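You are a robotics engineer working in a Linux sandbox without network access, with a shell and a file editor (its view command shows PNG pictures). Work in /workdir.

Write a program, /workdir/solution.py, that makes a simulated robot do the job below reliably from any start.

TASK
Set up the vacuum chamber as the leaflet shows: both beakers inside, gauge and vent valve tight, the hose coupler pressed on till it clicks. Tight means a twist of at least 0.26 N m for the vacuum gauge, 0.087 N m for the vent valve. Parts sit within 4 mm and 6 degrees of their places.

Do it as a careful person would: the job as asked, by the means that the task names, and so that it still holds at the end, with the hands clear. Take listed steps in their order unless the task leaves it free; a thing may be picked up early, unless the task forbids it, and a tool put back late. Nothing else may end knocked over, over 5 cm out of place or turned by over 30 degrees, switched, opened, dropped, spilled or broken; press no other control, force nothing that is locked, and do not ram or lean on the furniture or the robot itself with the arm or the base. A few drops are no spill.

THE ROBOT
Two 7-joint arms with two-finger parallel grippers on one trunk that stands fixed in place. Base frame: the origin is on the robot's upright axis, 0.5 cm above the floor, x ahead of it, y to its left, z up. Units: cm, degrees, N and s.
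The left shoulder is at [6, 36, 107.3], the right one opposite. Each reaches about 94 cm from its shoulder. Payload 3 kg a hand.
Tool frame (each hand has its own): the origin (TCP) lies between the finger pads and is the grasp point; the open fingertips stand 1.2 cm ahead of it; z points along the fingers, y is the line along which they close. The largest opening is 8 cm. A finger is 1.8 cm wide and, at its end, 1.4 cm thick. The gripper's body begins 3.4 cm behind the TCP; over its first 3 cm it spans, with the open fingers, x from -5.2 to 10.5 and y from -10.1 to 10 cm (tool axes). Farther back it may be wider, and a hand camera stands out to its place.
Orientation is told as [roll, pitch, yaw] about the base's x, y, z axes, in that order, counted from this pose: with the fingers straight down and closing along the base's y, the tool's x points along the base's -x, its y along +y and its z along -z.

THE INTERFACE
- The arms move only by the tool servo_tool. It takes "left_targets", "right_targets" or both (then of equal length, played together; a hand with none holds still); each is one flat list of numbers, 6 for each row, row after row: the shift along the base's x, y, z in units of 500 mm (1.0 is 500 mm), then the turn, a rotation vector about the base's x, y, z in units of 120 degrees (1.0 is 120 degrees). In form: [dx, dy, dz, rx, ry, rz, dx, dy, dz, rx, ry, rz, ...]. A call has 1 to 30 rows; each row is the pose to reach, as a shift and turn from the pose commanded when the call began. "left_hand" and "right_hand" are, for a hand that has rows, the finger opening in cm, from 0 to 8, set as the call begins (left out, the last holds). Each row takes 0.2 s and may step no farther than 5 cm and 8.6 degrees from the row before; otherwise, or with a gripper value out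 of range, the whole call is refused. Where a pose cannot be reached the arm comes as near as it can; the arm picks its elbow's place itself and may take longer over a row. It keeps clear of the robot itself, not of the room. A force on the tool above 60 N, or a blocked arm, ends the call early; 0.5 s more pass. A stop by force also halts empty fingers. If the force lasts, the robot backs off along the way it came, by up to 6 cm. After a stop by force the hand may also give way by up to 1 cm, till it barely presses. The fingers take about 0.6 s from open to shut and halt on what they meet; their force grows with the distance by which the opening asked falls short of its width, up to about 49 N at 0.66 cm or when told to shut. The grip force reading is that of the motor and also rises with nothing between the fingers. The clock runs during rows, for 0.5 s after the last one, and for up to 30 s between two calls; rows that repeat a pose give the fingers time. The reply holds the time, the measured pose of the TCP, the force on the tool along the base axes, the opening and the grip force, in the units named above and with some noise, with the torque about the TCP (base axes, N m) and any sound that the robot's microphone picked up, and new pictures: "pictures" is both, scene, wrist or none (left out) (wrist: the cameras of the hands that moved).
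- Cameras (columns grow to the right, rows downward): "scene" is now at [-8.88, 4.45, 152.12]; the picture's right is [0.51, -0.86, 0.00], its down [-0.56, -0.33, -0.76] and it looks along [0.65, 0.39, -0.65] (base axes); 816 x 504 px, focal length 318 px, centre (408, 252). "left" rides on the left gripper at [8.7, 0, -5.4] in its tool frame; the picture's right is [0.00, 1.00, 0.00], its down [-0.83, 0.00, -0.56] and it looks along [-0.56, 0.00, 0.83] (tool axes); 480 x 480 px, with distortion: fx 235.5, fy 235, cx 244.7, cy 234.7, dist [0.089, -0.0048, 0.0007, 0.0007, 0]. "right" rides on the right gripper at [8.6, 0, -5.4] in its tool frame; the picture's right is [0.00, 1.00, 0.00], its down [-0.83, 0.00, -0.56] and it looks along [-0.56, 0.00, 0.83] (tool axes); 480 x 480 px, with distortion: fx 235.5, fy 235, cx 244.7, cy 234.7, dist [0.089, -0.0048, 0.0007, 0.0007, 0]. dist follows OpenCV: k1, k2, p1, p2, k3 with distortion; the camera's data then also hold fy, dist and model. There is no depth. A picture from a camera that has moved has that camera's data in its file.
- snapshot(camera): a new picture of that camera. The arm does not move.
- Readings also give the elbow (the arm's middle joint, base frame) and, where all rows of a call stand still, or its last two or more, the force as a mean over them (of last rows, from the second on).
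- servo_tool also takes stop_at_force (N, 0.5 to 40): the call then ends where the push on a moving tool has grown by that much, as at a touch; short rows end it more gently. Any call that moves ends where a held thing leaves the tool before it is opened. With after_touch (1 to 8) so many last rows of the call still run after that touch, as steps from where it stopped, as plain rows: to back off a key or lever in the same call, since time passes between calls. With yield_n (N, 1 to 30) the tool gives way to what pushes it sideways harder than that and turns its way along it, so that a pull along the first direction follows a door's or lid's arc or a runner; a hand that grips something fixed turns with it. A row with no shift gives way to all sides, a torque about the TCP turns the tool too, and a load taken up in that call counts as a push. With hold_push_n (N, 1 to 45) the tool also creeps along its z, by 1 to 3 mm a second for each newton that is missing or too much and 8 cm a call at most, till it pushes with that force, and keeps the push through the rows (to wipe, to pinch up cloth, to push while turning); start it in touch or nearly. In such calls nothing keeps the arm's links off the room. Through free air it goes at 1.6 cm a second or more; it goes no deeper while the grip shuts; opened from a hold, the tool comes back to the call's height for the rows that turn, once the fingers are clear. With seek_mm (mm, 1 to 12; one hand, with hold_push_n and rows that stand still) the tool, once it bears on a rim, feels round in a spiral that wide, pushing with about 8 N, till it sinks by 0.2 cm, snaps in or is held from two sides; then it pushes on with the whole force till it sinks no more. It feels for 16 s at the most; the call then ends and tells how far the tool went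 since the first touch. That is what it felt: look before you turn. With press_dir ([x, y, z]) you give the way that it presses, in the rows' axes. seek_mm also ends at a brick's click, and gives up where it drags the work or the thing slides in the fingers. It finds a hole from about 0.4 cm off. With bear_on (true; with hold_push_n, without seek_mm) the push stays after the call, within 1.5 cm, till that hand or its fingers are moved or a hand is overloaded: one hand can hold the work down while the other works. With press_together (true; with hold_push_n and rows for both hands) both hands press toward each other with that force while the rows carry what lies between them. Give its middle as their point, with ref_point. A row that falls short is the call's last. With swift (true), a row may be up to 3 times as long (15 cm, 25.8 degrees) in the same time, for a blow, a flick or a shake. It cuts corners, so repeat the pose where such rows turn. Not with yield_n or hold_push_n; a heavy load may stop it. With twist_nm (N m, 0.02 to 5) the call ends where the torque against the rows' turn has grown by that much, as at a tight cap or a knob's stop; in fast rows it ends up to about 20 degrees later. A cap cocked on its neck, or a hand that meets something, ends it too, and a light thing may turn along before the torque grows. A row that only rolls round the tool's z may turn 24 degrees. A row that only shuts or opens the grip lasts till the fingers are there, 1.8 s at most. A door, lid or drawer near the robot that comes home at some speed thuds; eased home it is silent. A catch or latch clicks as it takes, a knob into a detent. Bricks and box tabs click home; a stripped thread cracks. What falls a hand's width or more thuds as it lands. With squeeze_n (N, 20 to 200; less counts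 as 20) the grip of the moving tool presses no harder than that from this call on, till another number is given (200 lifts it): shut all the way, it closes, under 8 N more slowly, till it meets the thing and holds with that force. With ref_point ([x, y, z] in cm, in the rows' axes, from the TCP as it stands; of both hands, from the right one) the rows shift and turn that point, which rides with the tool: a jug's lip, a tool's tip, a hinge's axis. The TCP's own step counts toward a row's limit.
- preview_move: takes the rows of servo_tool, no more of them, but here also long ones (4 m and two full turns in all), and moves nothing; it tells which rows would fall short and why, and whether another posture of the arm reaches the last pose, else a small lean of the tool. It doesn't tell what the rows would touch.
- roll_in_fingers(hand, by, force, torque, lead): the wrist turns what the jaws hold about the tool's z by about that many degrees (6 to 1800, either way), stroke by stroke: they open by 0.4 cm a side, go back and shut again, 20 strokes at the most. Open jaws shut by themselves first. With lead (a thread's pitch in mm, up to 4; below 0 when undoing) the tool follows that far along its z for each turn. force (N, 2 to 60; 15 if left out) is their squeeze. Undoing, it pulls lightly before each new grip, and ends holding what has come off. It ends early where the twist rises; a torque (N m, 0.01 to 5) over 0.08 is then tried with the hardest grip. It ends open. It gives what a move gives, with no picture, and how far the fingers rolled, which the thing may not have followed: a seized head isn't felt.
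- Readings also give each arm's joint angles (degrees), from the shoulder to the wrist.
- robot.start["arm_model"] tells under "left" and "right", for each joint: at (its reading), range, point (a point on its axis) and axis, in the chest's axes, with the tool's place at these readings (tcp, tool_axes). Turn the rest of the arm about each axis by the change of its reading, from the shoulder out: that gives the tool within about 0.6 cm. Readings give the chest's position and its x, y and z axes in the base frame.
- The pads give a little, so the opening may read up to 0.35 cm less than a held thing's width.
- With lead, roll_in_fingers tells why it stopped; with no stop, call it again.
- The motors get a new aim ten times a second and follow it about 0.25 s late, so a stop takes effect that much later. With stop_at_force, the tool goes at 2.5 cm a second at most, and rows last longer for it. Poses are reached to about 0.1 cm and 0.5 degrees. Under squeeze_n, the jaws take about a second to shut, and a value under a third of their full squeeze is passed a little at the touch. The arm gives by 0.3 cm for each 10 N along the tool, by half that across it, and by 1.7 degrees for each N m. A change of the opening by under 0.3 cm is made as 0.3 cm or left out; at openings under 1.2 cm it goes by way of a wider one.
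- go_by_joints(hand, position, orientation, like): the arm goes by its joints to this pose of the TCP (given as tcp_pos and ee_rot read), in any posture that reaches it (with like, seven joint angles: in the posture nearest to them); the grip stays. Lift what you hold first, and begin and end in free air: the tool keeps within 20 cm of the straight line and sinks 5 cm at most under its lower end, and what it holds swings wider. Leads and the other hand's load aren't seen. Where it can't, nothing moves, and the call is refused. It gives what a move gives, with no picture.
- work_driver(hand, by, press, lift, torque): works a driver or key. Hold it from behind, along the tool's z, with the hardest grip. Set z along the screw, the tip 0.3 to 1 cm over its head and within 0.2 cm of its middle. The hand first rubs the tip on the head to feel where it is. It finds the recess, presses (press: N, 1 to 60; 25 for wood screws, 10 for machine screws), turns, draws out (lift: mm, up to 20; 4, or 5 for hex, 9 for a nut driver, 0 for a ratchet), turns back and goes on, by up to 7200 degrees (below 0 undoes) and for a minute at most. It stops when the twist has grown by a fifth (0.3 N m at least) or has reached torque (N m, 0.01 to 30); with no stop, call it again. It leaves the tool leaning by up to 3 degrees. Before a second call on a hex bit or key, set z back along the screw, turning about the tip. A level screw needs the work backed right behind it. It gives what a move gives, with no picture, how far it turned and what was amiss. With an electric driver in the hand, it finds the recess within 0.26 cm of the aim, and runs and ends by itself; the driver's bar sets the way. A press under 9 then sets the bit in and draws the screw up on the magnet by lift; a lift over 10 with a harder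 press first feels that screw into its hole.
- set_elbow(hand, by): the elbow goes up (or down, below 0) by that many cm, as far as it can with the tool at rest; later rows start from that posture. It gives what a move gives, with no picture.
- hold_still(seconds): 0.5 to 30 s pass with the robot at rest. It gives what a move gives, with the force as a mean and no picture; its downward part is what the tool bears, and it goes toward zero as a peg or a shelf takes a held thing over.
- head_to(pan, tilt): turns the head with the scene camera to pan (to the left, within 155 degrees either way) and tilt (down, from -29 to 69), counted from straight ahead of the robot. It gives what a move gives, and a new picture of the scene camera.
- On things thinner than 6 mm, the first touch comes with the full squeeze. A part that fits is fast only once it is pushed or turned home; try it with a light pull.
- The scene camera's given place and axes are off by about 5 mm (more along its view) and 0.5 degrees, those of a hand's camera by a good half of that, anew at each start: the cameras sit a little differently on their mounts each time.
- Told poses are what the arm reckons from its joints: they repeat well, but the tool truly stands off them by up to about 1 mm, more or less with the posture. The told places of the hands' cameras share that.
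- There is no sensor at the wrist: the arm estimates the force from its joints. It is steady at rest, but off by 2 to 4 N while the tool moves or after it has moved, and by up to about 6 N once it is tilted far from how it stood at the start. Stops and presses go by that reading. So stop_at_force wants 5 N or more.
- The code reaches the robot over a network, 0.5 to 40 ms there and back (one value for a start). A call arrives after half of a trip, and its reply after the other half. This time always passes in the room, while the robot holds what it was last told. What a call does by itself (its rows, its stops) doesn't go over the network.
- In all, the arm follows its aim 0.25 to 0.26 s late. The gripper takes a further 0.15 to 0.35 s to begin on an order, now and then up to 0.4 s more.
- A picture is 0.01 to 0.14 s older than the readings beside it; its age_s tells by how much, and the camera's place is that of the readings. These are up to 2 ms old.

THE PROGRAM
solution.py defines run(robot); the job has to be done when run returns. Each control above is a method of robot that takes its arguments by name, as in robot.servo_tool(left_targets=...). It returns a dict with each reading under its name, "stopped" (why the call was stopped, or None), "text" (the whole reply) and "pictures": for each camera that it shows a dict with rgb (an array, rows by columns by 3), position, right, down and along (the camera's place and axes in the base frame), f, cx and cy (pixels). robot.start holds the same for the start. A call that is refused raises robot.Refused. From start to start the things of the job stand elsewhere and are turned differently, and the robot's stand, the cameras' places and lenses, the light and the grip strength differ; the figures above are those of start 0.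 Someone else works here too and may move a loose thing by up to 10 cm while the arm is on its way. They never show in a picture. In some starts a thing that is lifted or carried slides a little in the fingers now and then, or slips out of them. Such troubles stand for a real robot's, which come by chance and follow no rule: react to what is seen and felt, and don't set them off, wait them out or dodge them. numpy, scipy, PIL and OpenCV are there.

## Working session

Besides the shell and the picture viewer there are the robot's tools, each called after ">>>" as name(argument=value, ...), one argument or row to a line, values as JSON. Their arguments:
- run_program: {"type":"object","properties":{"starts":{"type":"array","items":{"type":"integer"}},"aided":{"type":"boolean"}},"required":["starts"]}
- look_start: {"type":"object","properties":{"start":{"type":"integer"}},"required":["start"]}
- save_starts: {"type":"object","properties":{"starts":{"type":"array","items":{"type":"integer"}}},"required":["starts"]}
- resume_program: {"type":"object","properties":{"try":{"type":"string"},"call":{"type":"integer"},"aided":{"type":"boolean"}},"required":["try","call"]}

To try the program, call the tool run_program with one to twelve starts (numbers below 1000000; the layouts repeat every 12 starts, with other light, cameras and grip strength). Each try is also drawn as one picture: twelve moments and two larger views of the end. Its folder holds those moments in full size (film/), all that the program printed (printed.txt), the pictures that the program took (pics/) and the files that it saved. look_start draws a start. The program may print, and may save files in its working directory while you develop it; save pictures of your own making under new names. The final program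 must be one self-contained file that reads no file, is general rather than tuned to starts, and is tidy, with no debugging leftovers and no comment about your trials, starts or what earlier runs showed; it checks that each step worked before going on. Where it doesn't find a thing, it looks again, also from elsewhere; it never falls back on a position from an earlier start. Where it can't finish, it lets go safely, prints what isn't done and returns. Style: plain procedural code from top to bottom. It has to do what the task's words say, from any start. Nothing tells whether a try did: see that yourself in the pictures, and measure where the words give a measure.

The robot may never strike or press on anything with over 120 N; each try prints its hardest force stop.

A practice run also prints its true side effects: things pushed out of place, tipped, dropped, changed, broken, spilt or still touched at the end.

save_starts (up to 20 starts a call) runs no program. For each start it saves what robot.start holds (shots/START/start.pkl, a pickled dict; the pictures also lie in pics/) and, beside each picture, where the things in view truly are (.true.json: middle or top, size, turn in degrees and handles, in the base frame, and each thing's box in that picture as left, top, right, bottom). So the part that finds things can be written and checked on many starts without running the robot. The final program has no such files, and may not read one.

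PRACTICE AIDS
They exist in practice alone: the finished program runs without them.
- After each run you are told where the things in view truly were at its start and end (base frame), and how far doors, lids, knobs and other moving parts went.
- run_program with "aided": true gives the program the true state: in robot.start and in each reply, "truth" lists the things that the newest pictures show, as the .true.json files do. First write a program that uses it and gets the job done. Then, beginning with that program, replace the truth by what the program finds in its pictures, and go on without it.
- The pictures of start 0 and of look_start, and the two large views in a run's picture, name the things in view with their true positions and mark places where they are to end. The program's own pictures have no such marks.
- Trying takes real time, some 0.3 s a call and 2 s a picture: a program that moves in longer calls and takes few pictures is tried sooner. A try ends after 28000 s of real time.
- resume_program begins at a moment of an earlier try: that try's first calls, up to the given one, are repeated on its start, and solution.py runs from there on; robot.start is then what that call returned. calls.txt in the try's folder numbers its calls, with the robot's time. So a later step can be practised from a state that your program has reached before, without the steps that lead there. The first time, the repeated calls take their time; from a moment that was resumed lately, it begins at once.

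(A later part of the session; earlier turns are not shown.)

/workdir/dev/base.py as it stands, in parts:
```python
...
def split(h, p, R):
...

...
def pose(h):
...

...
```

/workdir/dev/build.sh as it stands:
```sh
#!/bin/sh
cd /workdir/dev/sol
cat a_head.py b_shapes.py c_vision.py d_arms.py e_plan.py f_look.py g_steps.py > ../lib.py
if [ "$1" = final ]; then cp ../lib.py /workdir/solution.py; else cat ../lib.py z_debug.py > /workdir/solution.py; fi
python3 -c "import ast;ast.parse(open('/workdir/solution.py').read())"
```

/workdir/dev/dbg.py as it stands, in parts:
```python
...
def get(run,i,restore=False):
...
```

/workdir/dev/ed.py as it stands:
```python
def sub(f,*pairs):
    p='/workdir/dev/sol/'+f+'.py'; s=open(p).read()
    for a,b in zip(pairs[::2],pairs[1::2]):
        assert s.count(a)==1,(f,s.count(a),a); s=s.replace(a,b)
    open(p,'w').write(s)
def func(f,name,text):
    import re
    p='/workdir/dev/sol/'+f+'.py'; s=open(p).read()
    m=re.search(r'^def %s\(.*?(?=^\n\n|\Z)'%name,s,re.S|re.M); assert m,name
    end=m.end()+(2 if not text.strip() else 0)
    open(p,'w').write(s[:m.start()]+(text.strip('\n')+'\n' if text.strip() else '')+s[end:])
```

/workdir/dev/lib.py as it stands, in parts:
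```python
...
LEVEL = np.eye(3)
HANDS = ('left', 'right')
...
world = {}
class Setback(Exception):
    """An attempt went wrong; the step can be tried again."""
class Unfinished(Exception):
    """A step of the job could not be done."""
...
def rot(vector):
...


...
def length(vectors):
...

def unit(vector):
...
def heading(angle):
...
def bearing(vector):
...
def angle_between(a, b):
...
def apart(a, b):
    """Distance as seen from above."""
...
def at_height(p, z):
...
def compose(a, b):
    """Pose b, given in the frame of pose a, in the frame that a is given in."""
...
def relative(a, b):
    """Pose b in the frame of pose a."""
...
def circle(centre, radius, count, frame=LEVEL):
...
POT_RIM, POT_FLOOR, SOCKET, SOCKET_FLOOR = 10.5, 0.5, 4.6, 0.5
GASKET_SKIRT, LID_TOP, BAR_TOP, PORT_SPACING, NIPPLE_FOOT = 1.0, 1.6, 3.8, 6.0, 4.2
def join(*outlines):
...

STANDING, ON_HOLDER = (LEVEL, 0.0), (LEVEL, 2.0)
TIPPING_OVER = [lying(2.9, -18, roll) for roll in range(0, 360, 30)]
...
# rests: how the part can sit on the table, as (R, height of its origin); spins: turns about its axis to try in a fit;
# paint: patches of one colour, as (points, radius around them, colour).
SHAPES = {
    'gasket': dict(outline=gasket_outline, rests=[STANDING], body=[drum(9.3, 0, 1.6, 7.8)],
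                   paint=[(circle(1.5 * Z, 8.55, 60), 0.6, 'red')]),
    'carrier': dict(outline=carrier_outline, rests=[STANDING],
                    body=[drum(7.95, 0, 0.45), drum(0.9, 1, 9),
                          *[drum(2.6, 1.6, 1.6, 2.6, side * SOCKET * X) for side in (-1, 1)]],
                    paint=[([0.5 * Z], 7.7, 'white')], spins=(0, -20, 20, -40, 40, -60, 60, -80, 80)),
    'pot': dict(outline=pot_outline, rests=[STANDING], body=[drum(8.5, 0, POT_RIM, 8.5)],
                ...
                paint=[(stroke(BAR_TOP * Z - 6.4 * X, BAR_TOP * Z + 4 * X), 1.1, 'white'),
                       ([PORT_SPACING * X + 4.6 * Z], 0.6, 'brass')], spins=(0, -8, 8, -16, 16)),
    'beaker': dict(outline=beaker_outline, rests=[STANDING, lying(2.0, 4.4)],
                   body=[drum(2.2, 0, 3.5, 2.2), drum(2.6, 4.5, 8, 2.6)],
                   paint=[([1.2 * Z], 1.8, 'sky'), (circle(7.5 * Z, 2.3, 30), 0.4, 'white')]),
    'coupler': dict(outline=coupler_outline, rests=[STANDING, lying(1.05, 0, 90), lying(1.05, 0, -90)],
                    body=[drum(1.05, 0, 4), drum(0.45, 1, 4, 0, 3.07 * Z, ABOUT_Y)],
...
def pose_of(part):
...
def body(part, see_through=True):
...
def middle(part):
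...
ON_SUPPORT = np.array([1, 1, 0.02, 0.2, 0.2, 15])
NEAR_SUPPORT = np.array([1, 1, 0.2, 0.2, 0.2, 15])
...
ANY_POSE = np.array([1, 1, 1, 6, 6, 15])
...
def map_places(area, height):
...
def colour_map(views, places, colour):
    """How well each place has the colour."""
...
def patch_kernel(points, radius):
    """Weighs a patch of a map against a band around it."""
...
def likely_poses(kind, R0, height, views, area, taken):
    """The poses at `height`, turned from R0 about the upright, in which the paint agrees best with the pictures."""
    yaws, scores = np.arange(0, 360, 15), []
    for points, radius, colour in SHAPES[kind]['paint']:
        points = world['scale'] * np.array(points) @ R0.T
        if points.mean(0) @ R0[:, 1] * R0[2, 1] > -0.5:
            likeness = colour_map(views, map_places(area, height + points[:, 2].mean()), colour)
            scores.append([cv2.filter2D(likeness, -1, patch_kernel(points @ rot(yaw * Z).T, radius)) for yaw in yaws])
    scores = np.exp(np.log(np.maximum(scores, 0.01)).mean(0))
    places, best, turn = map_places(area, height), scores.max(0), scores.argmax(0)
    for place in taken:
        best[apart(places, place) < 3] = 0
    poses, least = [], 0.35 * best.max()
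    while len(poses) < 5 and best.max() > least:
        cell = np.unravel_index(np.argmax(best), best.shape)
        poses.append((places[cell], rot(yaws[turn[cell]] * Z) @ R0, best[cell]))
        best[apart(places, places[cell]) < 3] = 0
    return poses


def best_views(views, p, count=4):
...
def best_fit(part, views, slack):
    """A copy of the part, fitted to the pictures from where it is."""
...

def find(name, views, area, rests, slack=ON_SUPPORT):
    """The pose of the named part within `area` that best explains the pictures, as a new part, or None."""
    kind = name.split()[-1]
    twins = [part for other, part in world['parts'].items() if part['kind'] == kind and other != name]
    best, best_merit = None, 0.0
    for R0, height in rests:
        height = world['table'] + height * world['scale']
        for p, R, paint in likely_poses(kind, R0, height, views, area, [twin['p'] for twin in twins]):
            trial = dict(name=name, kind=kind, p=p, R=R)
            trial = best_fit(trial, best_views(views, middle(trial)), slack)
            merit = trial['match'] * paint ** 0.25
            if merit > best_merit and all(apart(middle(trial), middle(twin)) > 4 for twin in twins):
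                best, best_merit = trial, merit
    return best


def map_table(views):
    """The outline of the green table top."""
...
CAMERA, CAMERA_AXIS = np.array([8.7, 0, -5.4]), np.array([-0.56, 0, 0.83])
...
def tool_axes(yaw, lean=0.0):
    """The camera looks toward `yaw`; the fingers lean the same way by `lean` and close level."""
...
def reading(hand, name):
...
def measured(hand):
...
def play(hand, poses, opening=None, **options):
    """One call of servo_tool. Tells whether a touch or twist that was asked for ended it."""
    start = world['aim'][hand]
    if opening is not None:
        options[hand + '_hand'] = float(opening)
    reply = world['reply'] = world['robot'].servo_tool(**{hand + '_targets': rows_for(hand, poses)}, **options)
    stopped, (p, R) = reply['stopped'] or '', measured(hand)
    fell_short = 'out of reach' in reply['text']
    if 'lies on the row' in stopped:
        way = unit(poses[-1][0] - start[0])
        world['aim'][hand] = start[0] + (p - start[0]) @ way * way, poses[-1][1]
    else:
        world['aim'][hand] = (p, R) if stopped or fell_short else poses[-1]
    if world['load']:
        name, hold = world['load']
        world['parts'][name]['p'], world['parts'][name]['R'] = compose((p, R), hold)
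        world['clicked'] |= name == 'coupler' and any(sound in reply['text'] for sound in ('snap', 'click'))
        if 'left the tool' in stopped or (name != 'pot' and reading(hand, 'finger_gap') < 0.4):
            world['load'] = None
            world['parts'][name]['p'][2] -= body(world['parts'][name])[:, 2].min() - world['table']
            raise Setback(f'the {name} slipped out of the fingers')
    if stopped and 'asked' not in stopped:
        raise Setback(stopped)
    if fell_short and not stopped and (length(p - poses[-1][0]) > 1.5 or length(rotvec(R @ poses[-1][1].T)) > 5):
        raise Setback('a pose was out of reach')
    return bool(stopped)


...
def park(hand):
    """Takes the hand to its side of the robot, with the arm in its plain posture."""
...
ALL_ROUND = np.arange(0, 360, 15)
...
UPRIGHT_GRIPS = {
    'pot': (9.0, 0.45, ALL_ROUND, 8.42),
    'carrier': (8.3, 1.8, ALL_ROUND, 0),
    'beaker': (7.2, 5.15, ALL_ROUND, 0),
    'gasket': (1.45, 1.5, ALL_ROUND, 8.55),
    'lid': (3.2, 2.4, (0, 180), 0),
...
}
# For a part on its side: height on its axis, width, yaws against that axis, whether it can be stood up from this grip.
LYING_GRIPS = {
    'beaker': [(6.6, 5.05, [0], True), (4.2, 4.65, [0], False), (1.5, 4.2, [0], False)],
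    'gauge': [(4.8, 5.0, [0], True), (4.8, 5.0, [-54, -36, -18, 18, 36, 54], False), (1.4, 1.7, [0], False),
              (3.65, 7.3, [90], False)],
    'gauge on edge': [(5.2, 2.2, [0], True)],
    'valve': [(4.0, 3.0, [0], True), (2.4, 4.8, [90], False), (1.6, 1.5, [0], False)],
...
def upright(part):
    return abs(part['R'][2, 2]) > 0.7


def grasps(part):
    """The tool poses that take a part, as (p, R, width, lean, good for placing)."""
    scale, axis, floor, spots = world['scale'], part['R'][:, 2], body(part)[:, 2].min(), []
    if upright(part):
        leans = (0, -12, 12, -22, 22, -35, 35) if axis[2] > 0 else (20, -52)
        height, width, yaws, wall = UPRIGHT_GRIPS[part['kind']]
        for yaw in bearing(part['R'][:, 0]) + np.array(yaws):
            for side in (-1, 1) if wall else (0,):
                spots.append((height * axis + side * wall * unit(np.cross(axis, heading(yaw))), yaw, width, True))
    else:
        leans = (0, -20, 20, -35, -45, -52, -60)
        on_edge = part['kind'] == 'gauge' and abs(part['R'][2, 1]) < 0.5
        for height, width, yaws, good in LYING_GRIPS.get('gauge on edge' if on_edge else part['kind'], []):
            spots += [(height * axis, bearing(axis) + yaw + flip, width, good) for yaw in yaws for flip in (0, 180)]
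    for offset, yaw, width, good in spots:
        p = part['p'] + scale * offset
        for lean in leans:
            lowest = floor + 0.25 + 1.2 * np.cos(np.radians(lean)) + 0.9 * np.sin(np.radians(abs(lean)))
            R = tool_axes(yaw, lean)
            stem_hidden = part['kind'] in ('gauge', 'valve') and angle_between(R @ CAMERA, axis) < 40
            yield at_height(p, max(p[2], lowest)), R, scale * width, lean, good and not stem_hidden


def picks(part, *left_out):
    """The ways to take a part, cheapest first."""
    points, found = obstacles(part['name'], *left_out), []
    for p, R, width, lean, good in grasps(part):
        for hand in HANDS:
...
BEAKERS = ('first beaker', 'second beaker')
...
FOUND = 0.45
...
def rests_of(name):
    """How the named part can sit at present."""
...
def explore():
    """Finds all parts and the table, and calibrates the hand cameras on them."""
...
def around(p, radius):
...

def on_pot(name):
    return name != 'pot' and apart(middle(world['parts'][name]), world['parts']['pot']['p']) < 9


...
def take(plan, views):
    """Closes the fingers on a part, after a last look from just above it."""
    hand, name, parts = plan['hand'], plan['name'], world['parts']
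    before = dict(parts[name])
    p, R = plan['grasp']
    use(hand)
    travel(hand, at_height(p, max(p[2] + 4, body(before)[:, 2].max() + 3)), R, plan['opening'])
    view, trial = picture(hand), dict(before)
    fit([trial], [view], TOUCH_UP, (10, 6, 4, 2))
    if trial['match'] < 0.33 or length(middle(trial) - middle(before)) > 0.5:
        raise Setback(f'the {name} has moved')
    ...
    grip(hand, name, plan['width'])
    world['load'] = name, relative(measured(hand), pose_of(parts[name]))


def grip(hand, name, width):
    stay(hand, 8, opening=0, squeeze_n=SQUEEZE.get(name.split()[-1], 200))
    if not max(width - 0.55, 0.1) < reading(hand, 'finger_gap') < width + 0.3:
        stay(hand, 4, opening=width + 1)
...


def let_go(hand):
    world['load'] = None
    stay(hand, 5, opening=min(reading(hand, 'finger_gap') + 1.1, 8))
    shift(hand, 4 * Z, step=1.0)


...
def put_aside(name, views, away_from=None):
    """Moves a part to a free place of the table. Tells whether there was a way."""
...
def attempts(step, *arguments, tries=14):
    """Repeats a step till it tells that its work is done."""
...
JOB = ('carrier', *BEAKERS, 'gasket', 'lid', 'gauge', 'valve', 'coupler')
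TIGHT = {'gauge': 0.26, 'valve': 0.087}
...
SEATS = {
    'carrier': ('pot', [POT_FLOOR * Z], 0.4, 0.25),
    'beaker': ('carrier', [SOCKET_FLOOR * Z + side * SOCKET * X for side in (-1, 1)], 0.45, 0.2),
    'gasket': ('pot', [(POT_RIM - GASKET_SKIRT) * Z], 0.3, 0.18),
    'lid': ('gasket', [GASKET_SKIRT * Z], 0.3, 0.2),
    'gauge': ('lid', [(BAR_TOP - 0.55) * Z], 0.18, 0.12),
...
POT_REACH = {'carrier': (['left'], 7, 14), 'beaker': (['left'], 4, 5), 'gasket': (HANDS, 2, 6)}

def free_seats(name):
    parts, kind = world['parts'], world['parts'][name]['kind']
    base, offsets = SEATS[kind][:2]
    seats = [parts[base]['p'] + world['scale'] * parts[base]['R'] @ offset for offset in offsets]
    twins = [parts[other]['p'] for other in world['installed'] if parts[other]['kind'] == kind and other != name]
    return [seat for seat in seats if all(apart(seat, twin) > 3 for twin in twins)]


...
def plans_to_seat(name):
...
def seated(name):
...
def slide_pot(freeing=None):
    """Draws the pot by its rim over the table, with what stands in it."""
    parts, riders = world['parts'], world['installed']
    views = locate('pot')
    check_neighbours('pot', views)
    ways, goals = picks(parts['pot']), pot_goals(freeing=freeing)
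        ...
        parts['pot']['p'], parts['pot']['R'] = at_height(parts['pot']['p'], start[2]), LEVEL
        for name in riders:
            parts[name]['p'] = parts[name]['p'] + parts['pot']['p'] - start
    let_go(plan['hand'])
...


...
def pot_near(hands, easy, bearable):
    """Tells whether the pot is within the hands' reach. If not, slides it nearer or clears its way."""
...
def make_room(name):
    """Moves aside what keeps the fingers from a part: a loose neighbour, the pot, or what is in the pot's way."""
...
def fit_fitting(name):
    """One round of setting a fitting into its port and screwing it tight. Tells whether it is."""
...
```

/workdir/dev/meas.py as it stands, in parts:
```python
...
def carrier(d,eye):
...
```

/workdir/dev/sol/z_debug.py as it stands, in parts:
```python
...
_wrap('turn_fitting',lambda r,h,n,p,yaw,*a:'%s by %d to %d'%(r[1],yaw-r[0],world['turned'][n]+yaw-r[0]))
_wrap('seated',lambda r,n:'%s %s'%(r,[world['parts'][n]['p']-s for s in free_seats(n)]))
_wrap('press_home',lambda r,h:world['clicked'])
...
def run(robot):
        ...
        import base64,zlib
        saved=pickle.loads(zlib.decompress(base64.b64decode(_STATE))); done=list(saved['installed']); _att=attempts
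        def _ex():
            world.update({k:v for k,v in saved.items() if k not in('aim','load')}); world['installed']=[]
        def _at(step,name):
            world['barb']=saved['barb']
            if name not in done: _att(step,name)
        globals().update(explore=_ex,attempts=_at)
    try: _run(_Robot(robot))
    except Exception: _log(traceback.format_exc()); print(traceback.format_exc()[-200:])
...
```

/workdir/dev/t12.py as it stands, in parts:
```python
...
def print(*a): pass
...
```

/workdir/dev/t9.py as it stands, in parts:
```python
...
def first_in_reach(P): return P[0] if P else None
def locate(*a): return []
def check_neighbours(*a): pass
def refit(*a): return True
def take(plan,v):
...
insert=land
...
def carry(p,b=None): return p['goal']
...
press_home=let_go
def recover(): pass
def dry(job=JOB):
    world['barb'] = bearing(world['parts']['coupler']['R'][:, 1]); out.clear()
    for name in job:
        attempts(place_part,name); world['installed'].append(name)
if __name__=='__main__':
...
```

View /workdir/pics/m.png

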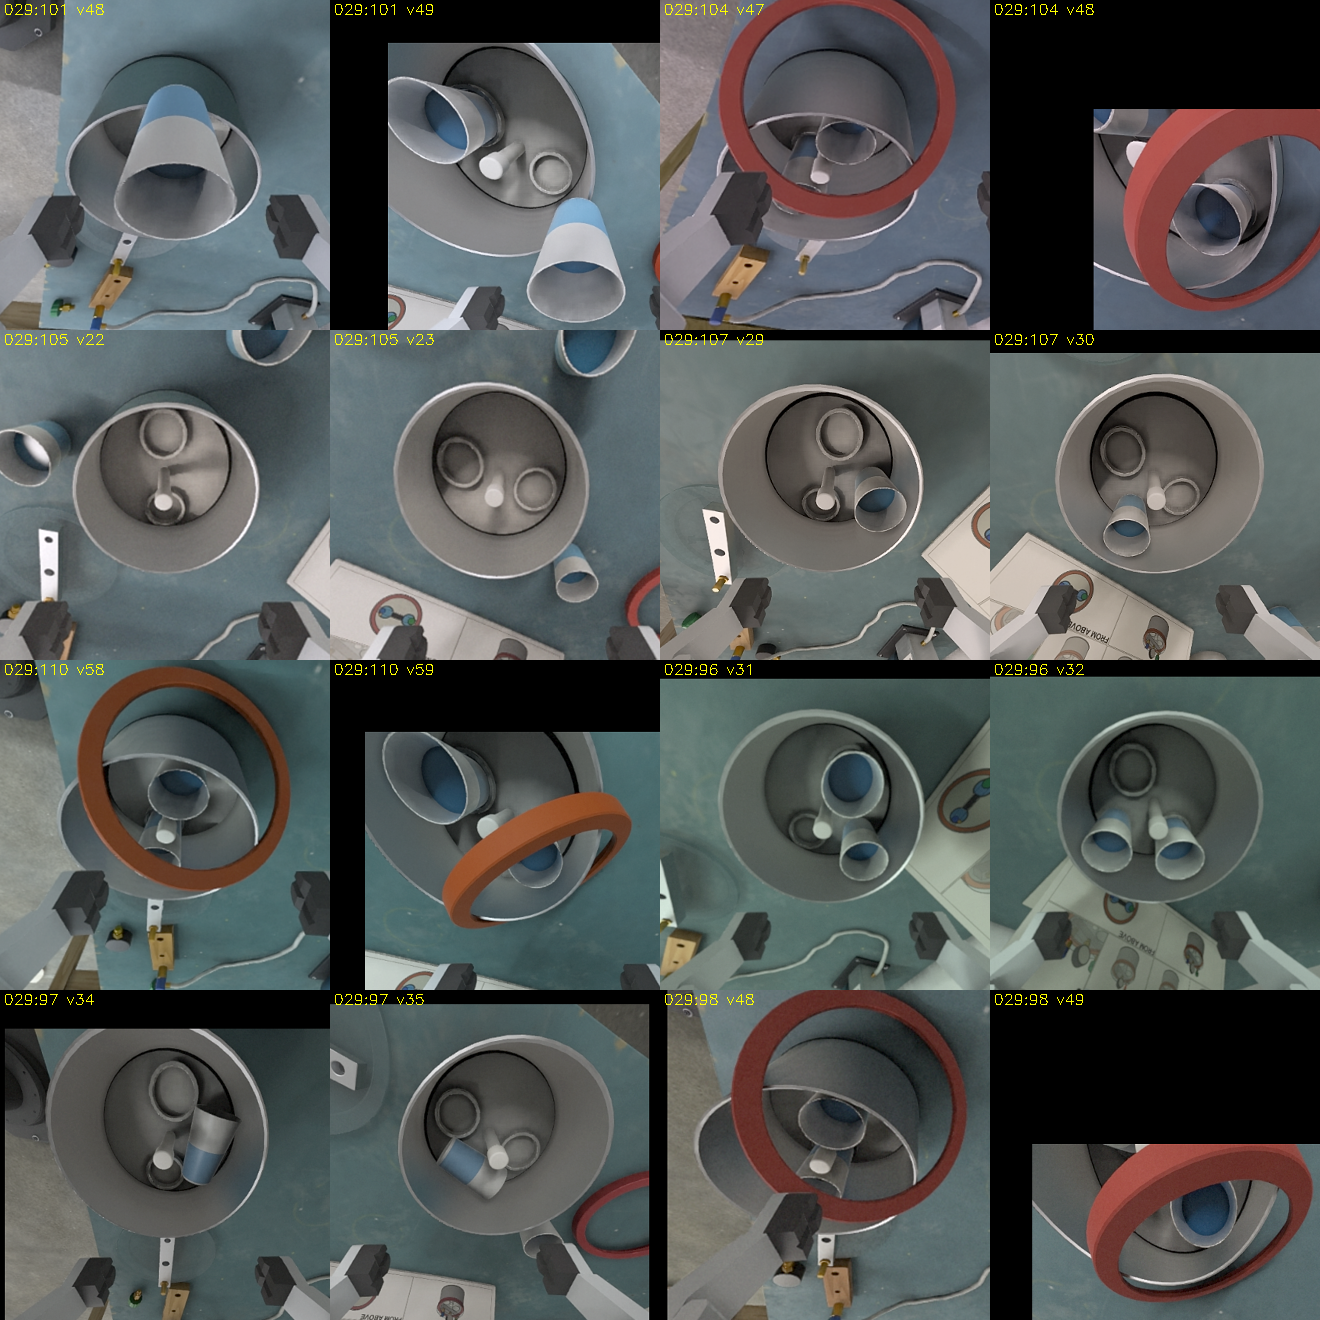

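```bash
cd /workdir/dev; cp -r sol sol_bak28; python3 - <<'EOF'
from ed import *
sub('b_shapes',"""STANDING, ON_HOLDER =""","""def aslant(*slopes, spins=(0,)):
    \"\"\"The rests of a part that leans on something, from pairs of its tilt and height.\"\"\"
    return [(rot(tilt * X) @ rot(spin * Z), height) for tilt, height in slopes for spin in spins]


STANDING, ON_HOLDER =""",
"""# paint: patches of one colour, as (points, radius around them, colour).""","""# paint: patches of one colour, as (points, radius around them, colour); leaning: how it can sit in or against the pot.""",
"""0.6, 'red')]),""","""0.6, 'red')],
                   leaning=aslant((15, 10), (30, 9), (42, 8), (50, 7), (60, 8), (35, 5.3), (20, 3.2))),""",
"""-60, 60, -80, 80)),""","""-60, 60, -80, 80),
                    leaning=aslant((15, 2), (30, 4.2), (45, 5.8), (60, 7), (25, 8.5))),""",
"""spins=(0, -8, 8, -16, 16)),""","""spins=(0, -8, 8, -16, 16),
                leaning=aslant((18, 3), (35, 5.5), (52, 7.5), spins=range(0, 360, 30))),""",
"""0.4, 'white')]),
    'coupler'""","""0.4, 'white')],
                   leaning=aslant((20, 1.6), (45, 2.3), (68, 2.8))),
    'coupler'""")
sub('c_vision',"""            likeness = colour_map(views, map_places(area, height + points[:, 2].mean()), colour)
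            scores.append([cv2.filter2D(likeness, -1, patch_kernel(points @ rot(yaw * Z).T, radius)) for yaw in yaws])
""","""            levels, score = np.round((points[:, 2] - points[:, 2].mean()) / 2.5), 0
            for layer in [points[levels == level] for level in np.unique(levels)]:
                likeness = colour_map(views, map_places(area, height + layer[:, 2].mean()), colour)
                kernels = [patch_kernel(layer @ rot(yaw * Z).T, radius) * len(layer) / len(points) for yaw in yaws]
                score = score + np.array([cv2.filter2D(likeness, -1, kernel) for kernel in kernels])
            scores.append(score)
""")
func('c_vision','find','''
def find(name, views, area, rests, slack=ON_SUPPORT):
    """The pose of the named part within `area` that best explains the pictures, as a new part, or None."""
    kind = name.split()[-1]
    twins = [part for other, part in world['parts'].items() if part['kind'] == kind and other != name]
    poses, best, best_merit = [], None, 0.0
    for R0, height in rests:
        height = world['table'] + height * world['scale']
        poses += likely_poses(kind, R0, height, views, area, [twin['p'] for twin in twins])
    for p, R, paint in sorted(poses, key=lambda pose: -pose[2])[:30]:
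        trial = dict(name=name, kind=kind, p=p, R=R)
        trial = best_fit(trial, best_views(views, middle(trial)), slack)
        merit = trial['match'] * paint ** 0.25
        if merit > best_merit and all(length(middle(trial) - middle(twin)) > 4 for twin in twins):
            best, best_merit = trial, merit
    return best
''')
sub('d_arms',"""        if 'left the tool' in stopped or (name != 'pot' and reading(hand, 'finger_gap') < 0.4):
            world['load'] = None
            world['parts'][name]['p'][2] -= body(world['parts'][name])[:, 2].min() - world['table']
""","""        if 'left the tool' in stopped or reading(hand, 'finger_gap') < world['width'] - 1:
            world['load'] = None
""")
sub('e_plan',"""# For a part on its side:""","""BEAKER_WALL = (7.4, 0.2, ALL_ROUND, 2.5)
# For a part on its side:""",
"""    return abs(part['R'][2, 2]) > 0.7
""","""    return abs(part['R'][2, 2]) > (0.7 if part['kind'] in LYING_GRIPS else 0.3)


def on_pot(part):
    return part['kind'] != 'pot' and apart(middle(part), world['parts']['pot']['p']) < 9
""")
func('e_plan','grasps','''
def grasps(part):
    """The tool poses that take a part, as (p, R, width, lean, good for placing)."""
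    scale, kind, axis, floor = world['scale'], part['kind'], part['R'][:, 2], body(part)[:, 2].min()
    spots, slant = [], LEVEL
    if upright(part):
        leans = (0, -12, 12, -22, 22, -35, 35) if axis[2] > 0 else (20, -52)
        if 5 < angle_between(axis, Z) < 90:
            slant = rot(angle_between(axis, Z) * unit(np.cross(Z, axis)))
        height, width, yaws, wall = BEAKER_WALL if kind == 'beaker' and on_pot(part) else UPRIGHT_GRIPS[kind]
        for yaw in bearing(part['R'][:, 0] @ slant) + np.array(yaws):
            across = wall * unit(np.cross(axis, slant @ heading(yaw)))
            spots += [(height * axis + side * across, yaw, width, True) for side in ((-1, 1) if wall else (0,))]
    else:
        leans = (0, -20, 20, -35, -45, -52, -60)
        on_edge = kind == 'gauge' and abs(part['R'][2, 1]) < 0.5
        for height, width, yaws, good in LYING_GRIPS.get('gauge on edge' if on_edge else kind, []):
            spots += [(height * axis, bearing(axis) + yaw + flip, width, good) for yaw in yaws for flip in (0, 180)]
    for offset, yaw, width, good in spots:
        p = part['p'] + scale * offset
        for lean in leans:
            lowest = floor + 0.25 + 1.2 * np.cos(np.radians(lean)) + 0.9 * np.sin(np.radians(abs(lean)))
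            R = slant @ tool_axes(yaw, lean)
            stem_hidden = kind in ('gauge', 'valve') and angle_between(R @ CAMERA, axis) < 40
            if abs(R[2, 1]) < 0.45:
                yield at_height(p, max(p[2], lowest)), R, scale * width, lean, good and not stem_hidden
''')
func('f_look','on_pot','')
func('f_look','search','''
def find_perched(name, views, area):
    """Seeks a fallen part on top of others, leaning on them and, the carrier, in the dark of the pot."""
    parts = world['parts']
    lid_top = (parts['lid']['p'][2] - world['table']) / world['scale'] + LID_TOP
    raised = [(R, height + rise) for R, height in rests_of(name) for rise in (0.7, 2.3, POT_RIM + 0.3, lid_top)]
    trials = [find(name, views, area, raised + SHAPES[parts[name]['kind']].get('leaning', []), ANY_POSE)]
    if name == 'carrier':
        inside = dict(parts[name], p=parts['pot']['p'] + POT_FLOOR * Z, R=LEVEL)
        trials.append(best_fit(inside, best_views(views, inside['p']), ANY_POSE))
    return max(filter(None, trials), key=lambda trial: trial['match'], default=None)


def search(name, views, area, least=FOUND + 0.05):
    """Seeks a part in the pictures. Tells whether it was found. What is installed moves with the pot."""
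    parts, stack = world['parts'], ['pot'] + world['installed']
    found = find(name, views, area, rests_of(name))
    if name not in stack and not (found and found['match'] > 0.8):
        perched = find_perched(name, views, area)
        if perched and perched['match'] > max(found['match'] if found else 0, least) + 0.08:
            found = perched
    if not found or found['match'] < least:
        return False
    moved = at_height(found['p'] - parts[name]['p'], 0)
    for other in stack if name in stack else []:
        parts[other]['p'] = parts[other]['p'] + moved
    parts[name] = found
    return True
''')
import re
for f in ('f_look','g_steps'):
    p='/workdir/dev/sol/%s.py'%f; s=open(p).read(); open(p,'w').write(s.replace('on_pot(name)','on_pot(parts[name])'))
sub('g_steps',"""    world['load'] = name, relative(measured(hand), pose_of(parts[name]))


def grip""","""    world['load'], world['width'] = (name, relative(measured(hand), pose_of(parts[name]))), plan['width']
    world['riders'] = {other: relative(measured(hand), pose_of(parts[other])) for other in riders_on(name)}


def riders_on(name):
    \"\"\"The beakers that go along with the named part.\"\"\"
    parts = world['parts']
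    return [other for other in BEAKERS if name == 'carrier' and apart(middle(parts[other]), parts[name]['p']) < 8]


def grip""","max(width - 0.55, 0.1) <","max(width - 0.55, width / 2 - 0.15) <",
"""def let_go(hand):
    world['load'] = None
""","""def let_go(hand):
    for name, hold in world['riders'].items():
        world['parts'][name]['p'], world['parts'][name]['R'] = compose(measured(hand), hold)
    world.update(load=None, riders={})
""","""    if not on_pot(parts[name]) and apart(middle(part), parts['pot']['p']) < 24:""","""    if 9 < apart(middle(part), parts['pot']['p']) < 24:""",
"""    parts, riders = world['parts'], world['installed']
    views = locate('pot')
""","""    parts, views = world['parts'], locate('pot')
""","        for name in riders:\n","        for name in world['installed']:\n",
"""[parts[other]['p'] for other in world['installed'] if parts[other]['kind'] == kind and other != name]""","""[part['p'] for other, part in parts.items() if part['kind'] == kind and other != name]""")
func('g_steps','attempts','')
func('g_steps','place_part','''
def ease(name, views):
    """Betters matters for a part that cannot go straight to its seat. A beaker in the pot comes out on the carrier."""
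    if put_aside(name, views):
        return
    if name in BEAKERS and on_pot(world['parts'][name]):
        world['installed'] = []
        name = 'carrier'
        if put_aside(name, locate(name)):
            return
    make_room(name)


def ready_for(name):
    """Tells whether all is ready for the part to be brought to its seat. If not, does something about it."""
    parts, part = world['parts'], world['parts'][name]
    if name == 'lid' and not on_pot(part) and not seated('gasket'):
        world['installed'].pop()
        return False
    for beaker in riders_on(name):
        views = locate(beaker)
        if beaker in riders_on(name) and not seated(beaker):
            ease(beaker, views)
            return False
    if name == BEAKERS[0] and not (on_pot(part) or picks(part)) and picks(parts[BEAKERS[1]]):
        parts.update({one: dict(parts[other], name=one) for one, other in (BEAKERS, BEAKERS[::-1])})
        return False
    return part['kind'] not in POT_REACH or on_pot(part) or not upright(part) or pot_near(*POT_REACH[part['kind']])


def place_part(name):
    """One round of bringing a part to its place. Tells whether it is there."""
    if not ready_for(name):
        return False
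    kind = world['parts'][name]['kind']
    base, _, tolerance, feel = SEATS[kind]
    likely = plans_to_seat(name) or picks(world['parts'][name])
    views = locate(name, likely[0]['hand'] if likely else None)
    if seated(name):
        return True
    check_neighbours(name, views)
    plan = first_in_reach(plans_to_seat(name))
    if not plan or (kind == 'lid' and not seated('gasket')):
        if ready_for(name):
            ease(name, views)
        return False
    take(plan, views)
    hand, goal = plan['hand'], carry(plan, base)
    if kind == 'lid' and not seated('gasket'):
        raise Setback('the gasket has left its seat')
    if not insert(hand, *goal, tolerance, feel):
        raise Setback(f'the {name} did not go into its place')
    if kind == 'coupler':
        press_home(hand)
    let_go(hand)
    views = locate(name, hand)
    if kind != 'gasket':
        refit(base, views, ANY_POSE if kind == 'lid' else ON_SUPPORT)
    return seated(name)
''')
func('g_steps','run','''
def assemble():
    """Works at the first part of the job that is not installed, round after round, till none is left."""
    rounds, reason = dict.fromkeys(JOB, 0), ''
    while len(world['installed']) < len(JOB):
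        name = JOB[len(world['installed'])]
        rounds[name] += 1
        if rounds[name] > 15:
            raise Unfinished(reason or f'the {name} did not come right')
        try:
            if fit_fitting(name) if name in TIGHT else place_part(name):
                world['installed'].append(name)
            reason = ''
        except Setback as setback:
            reason = str(setback)
            print('Trying again:', reason)
            recover()


def run(robot):
    world.update(robot=robot, reply=robot.start, parts={}, installed=[], turned={}, clicked=False, load=None,
                 riders={}, hand='left', table=74.0, scale=1.0, grey={}, hose=[], blocked=[], awkward=[])
    world.update(aim={hand: measured(hand) for hand in HANDS}, mount={hand: np.zeros(6) for hand in HANDS})
    try:
        explore()
        assemble()
        print('The chamber is set up.')
    except (Unfinished, Setback) as trouble:
        print(f'Stopped: {trouble}. Not done:', ', '.join(name for name in JOB if name not in world['installed']))
        recover()
    for hand in HANDS:
        try:
            park(hand)
        except Setback as trouble:
            print(f'The {hand} hand is not back at its side: {trouble}.')
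''')
sub('z_debug',"""done=list(saved['installed']); _att=attempts
        def _ex():
            world.update({k:v for k,v in saved.items() if k not in('aim','load')}); world['installed']=[]
        def _at(step,name):
            world['barb']=saved['barb']
            if name not in done: _att(step,name)
        globals().update(explore=_ex,attempts=_at)
""","""
        globals().update(explore=lambda:world.update({k:v for k,v in saved.items() if k not in('aim','load')}))
""")
s=open('/workdir/dev/t9.py').read()
s=s.replace("def dry(","""def attempts(step,*a):
    reason='it did not come right'; world['riders']={}
    for _ in range(15):
        try:
            if step(*a): return
        except Setback as e: reason=str(e)
    raise Unfinished(reason)
def dry(""")
open('/workdir/dev/t9.py','w').write(s)
EOF
./build.sh; python3 lint.py; python3 smoke.py | tail -1
cat > t17.py <<'EOF'
# search on the pictures after the last practice drop
from dbg import *
import re
ims=[]
for d in sorted(glob.glob('../runs/%s_start*'%sys.argv[1])):
    s=d.split('start')[1]
    if len(sys.argv)>2 and s not in sys.argv[2:]: continue
    L=open(d+'/log.txt').read().split('\n'); I=[i for i,l in enumerate(L) if 'PRACTICE DROP' in l]
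    name=re.search(r'DROP (.*) \[',L[I[-1]]).group(1)
    l=[l for l in L[I[-1]:] if 'refit' in l and name in l]
    idx=eval(re.search(r'v(\[.*?\])',l[0]).group(1))
    for ids in (idx[:2],[idx[0]+2,idx[1]+2]):
        V=[get(sys.argv[1]+':'+s,i,i==ids[0]) for i in ids]; t0=time.time()
        ok=search(name,V,around(middle(world['parts'][name]),20)); part=world['parts'][name]; t1=time.time()
        P=plans_to_seat(name) if ok else []
        print(s,name,ids,ok,'m%.2f'%part['match'],middle(part)-world['parts']['pot']['p'],'t%d'%angle_between(part['R'][:,2],Z),'%.1fs'%(t1-t0),len(picks(part)),[round(float(p['total']),1) for p in P[:3]])
EOF
python3 t17.py 029
```

```text
unused top: ['run']
ok ['gasket', 'carrier', 'pot', 'holder', 'lid', 'first beaker', 'second beaker', 'coupler', 'gauge', 'valve'] ['carrier']
101 second beaker [48, 49] True m0.84 [-1.48  8.07 14.62] t0 2.2s 396 [1.2, 1.2, 1.2]
101 second beaker [50, 51] True m0.72 [-1.08  7.89 14.63] t6 2.4s 394 [1.2, 1.3, 1.3]
104 gasket [47, 48] True m0.87 [-2.4   8.28  7.48] t46 2.8s 51 [2.2, 2.4, 2.5]
104 gasket [49, 50] True m0.89 [-2.4   8.28  7.44] t47 2.8s 51 [2.3, 2.4, 2.6]
105 carrier [22, 23] True m0.88 [-0.13 -0.1   1.86] t0 9.4s 80 [3.4, 3.5, 3.6]
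105 carrier [24, 25] True m0.88 [-0.02 -0.2   1.45] t0 1.4s 62 [3.7, 3.7, 3.7]
107 first beaker [29, 30] True m0.51 [ 8.3  -2.22  2.32] t85 2.1s 0 []
107 first beaker [31, 32] True m0.76 [6.92 0.42 5.24] t21 2.0s 9 [6.0, 6.8, 7.4]
110 gasket [58, 59] True m0.81 [1.7  6.61 7.87] t51 2.6s 25 [3.2, 3.7, 3.8]
110 gasket [60, 61] True m0.82 [1.7  6.59 7.83] t50 2.7s 27 [3.2, 3.7, 3.8]
96 second beaker [31, 32] False m0.95 [ 1.77 -0.09  4.16] t0 2.1s 6 []
96 second beaker [33, 34] False m0.95 [ 1.77 -0.09  4.16] t0 2.1s 6 []
97 first beaker [34, 35] True m0.74 [4.45 0.36 3.2 ] t86 2.0s 0 []
97 first beaker [36, 37] False m0.75 [4.45 0.35 3.22] t86 2.0s 0 []
98 gasket [48, 49] True m0.84 [2.78 7.2  7.62] t48 2.5s 47 [2.3, 2.8, 3.0]
98 gasket [50, 51] True m0.87 [2.79 7.19 7.55] t48 2.8s 46 [2.3, 2.9, 3.0]
```

```bash
cd /workdir/dev; python3 - <<'EOF'
from ed import *
func('f_look','find_perched','''
def find_perched(name, views, area):
    """Seeks a fallen part on top of others, leaning on them, and in the pot, where its colours show badly."""
    parts, kind = world['parts'], world['parts'][name]['kind']
    lid_top = (parts['lid']['p'][2] - world['table']) / world['scale'] + LID_TOP
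    raised = [(R, height + rise) for R, height in rests_of(name) for rise in (0.7, 2.3, POT_RIM + 0.3, lid_top)]
    trials = [find(name, views, area, raised + SHAPES[kind].get('leaning', []), ANY_POSE)]
    floor = parts['pot']['p'] + POT_FLOOR * Z
    for p in {'carrier': [floor], 'beaker': circle(floor + SOCKET_FLOOR * Z, 5, 24)}.get(kind, []):
        trial = best_fit(dict(parts[name], p=p, R=LEVEL), best_views(views, p), NEAR_SUPPORT)
        trials += [trial] * all(apart(trial['p'], twin['p']) > 3 for twin in twins_of(name))
    return max(filter(None, trials), key=lambda trial: trial['match'], default=None)
''')
sub('c_vision',"""    kind = name.split()[-1]
    twins = [part for other, part in world['parts'].items() if part['kind'] == kind and other != name]
""","""    kind, twins = name.split()[-1], twins_of(name)
""","def find(name,","""def twins_of(name):
    return [part for other, part in world['parts'].items() if part['kind'] == name.split()[-1] and other != name]


def find(name,""")
func('g_steps','free_seats','''
def free_seats(name):
    parts = world['parts']
    base, offsets = SEATS[parts[name]['kind']][:2]
    seats = [parts[base]['p'] + world['scale'] * parts[base]['R'] @ offset for offset in offsets]
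    return [seat for seat in seats if all(apart(seat, twin['p']) > 3 for twin in twins_of(name))]
''')
EOF
./build.sh; python3 lint.py; python3 t17.py 029 96 107 97 101; ./lg 029 107 | sed -n '/PRACTICE/,$p' | head -20 | cut -c1-180
```

```text
unused top: ['run']
101 second beaker [48, 49] True m0.84 [-1.48  8.07 14.62] t0 2.8s 396 [1.2, 1.2, 1.2]
101 second beaker [50, 51] True m0.72 [-1.08  7.89 14.63] t6 2.6s 394 [1.2, 1.3, 1.3]
107 first beaker [29, 30] True m0.85 [5.63 0.49 5.06] t0 2.6s 32 [2.4, 2.6, 2.8]
107 first beaker [31, 32] True m0.88 [5.61 0.47 5.11] t0 2.6s 35 [2.4, 2.6, 2.8]
96 second beaker [31, 32] True m0.82 [ 5.55 -0.73  5.22] t0 2.9s 36 [2.2, 2.3, 2.6]
96 second beaker [33, 34] True m0.80 [ 5.56 -0.78  5.17] t0 2.7s 34 [2.2, 2.3, 2.6]
97 first beaker [34, 35] True m0.74 [4.45 0.36 3.2 ] t86 2.7s 0 []
97 first beaker [36, 37] False m0.75 [4.45 0.35 3.22] t86 2.7s 0 []
 90 250 PRACTICE DROP first beaker [1.56 4.56 0.]
 90 250 place_part RAISED practice drop first beaker
 90 250 recover None
 92 254 place_part first beaker
 97 265 refit -> False v[29, 30] first beaker c[78.42 13.74 78.86] y44 t0.2 m92 | err [-3.98 -0.36 -0.94] y-49.0 t0
 97 265 search -> False first beaker c[78.42 13.74 78.86] y44 t0.2 m92 | err [-3.98 -0.36 -0.94] y-49.0 t0
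 102 276 search -> False first beaker c[78.42 13.74 78.86] y44 t0.2 m92 | err [-3.98 -0.36 -0.94] y-49.0 t0
 135 358 search -> True first beaker c[82.31 14.2 79.89] y0 t0.7 m85 | err [-0.09 0.1 0.09] y-49.0 t0
 140 376 refit -> True v[47, 48] first beaker c[82.35 14.17 79.84] y0 t0.4 m87 | err [-0.05 0.07 0.04] y-49.0 t0
 140 376 seated -> False [array([5.45, 5.08, 0.12]), array([5.62, -4.11, 0.09])]
 140 376 first_in_reach -> left first beaker w5.1 o7.3 [82.35 14.15 83.02] yaw -59 lean 0 => [76.9 9.13 82.9] yaw -89 lean 0 cost 4.2/5.9 of 3
 143 382 refit -> True v[47, 48, 49] first beaker c[82.36 14.19 79.81] y0 t0.4 m88 | err [-0.04 0.09 0.01] y-49.0 t0
 145 392 take -> gap 5.43 hold [0.04 -0. 7.13] [-90.11 -155.5 0.64]
 147 397 place_part RAISED the first beaker slipped out of the fingers
 147 397 recover None
 149 401 place_part first beaker
 154 413 refit -> False v[50, 51] first beaker c[72.04 9.19 78.86] y-29 t0.1 m88 | err [-9.06 -5.31 0.86] y-17.0 t87
 154 413 search -> True first beaker c[81.03 14.45 78.08] y164 t87.8 m80 | err [-0.07 -0.05 0.08] y-17.0 t87
 158 422 refit -> True v[52, 53] first beaker c[81.13 14.51 78.02] y165 t86.9 m84 | err [0.03 0.01 0.02] y-17.0 t87
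 158 422 seated -> False [array([3.21, 1.52, 2.09]), array([3.38, -7.66, 2.06])]
```

```bash
cd /workdir/dev; ./build.sh; python3 lint.py; python3 smoke.py | tail -1; cat >> ../solution.py <<'EOF'
_SETS=[('first beaker','second beaker','gasket'),('second beaker','gasket','lid'),('carrier','first beaker','lid'),('gasket','lid')]
def fit_fitting(name): raise Unfinished('practice ends here')
EOF
ls ../runs | tail -2
```

```text
unused top: ['run']
ok ['gasket', 'carrier', 'pot', 'holder', 'lid', 'first beaker', 'second beaker', 'coupler', 'gauge', 'valve'] []
029_start97
029_start98
```

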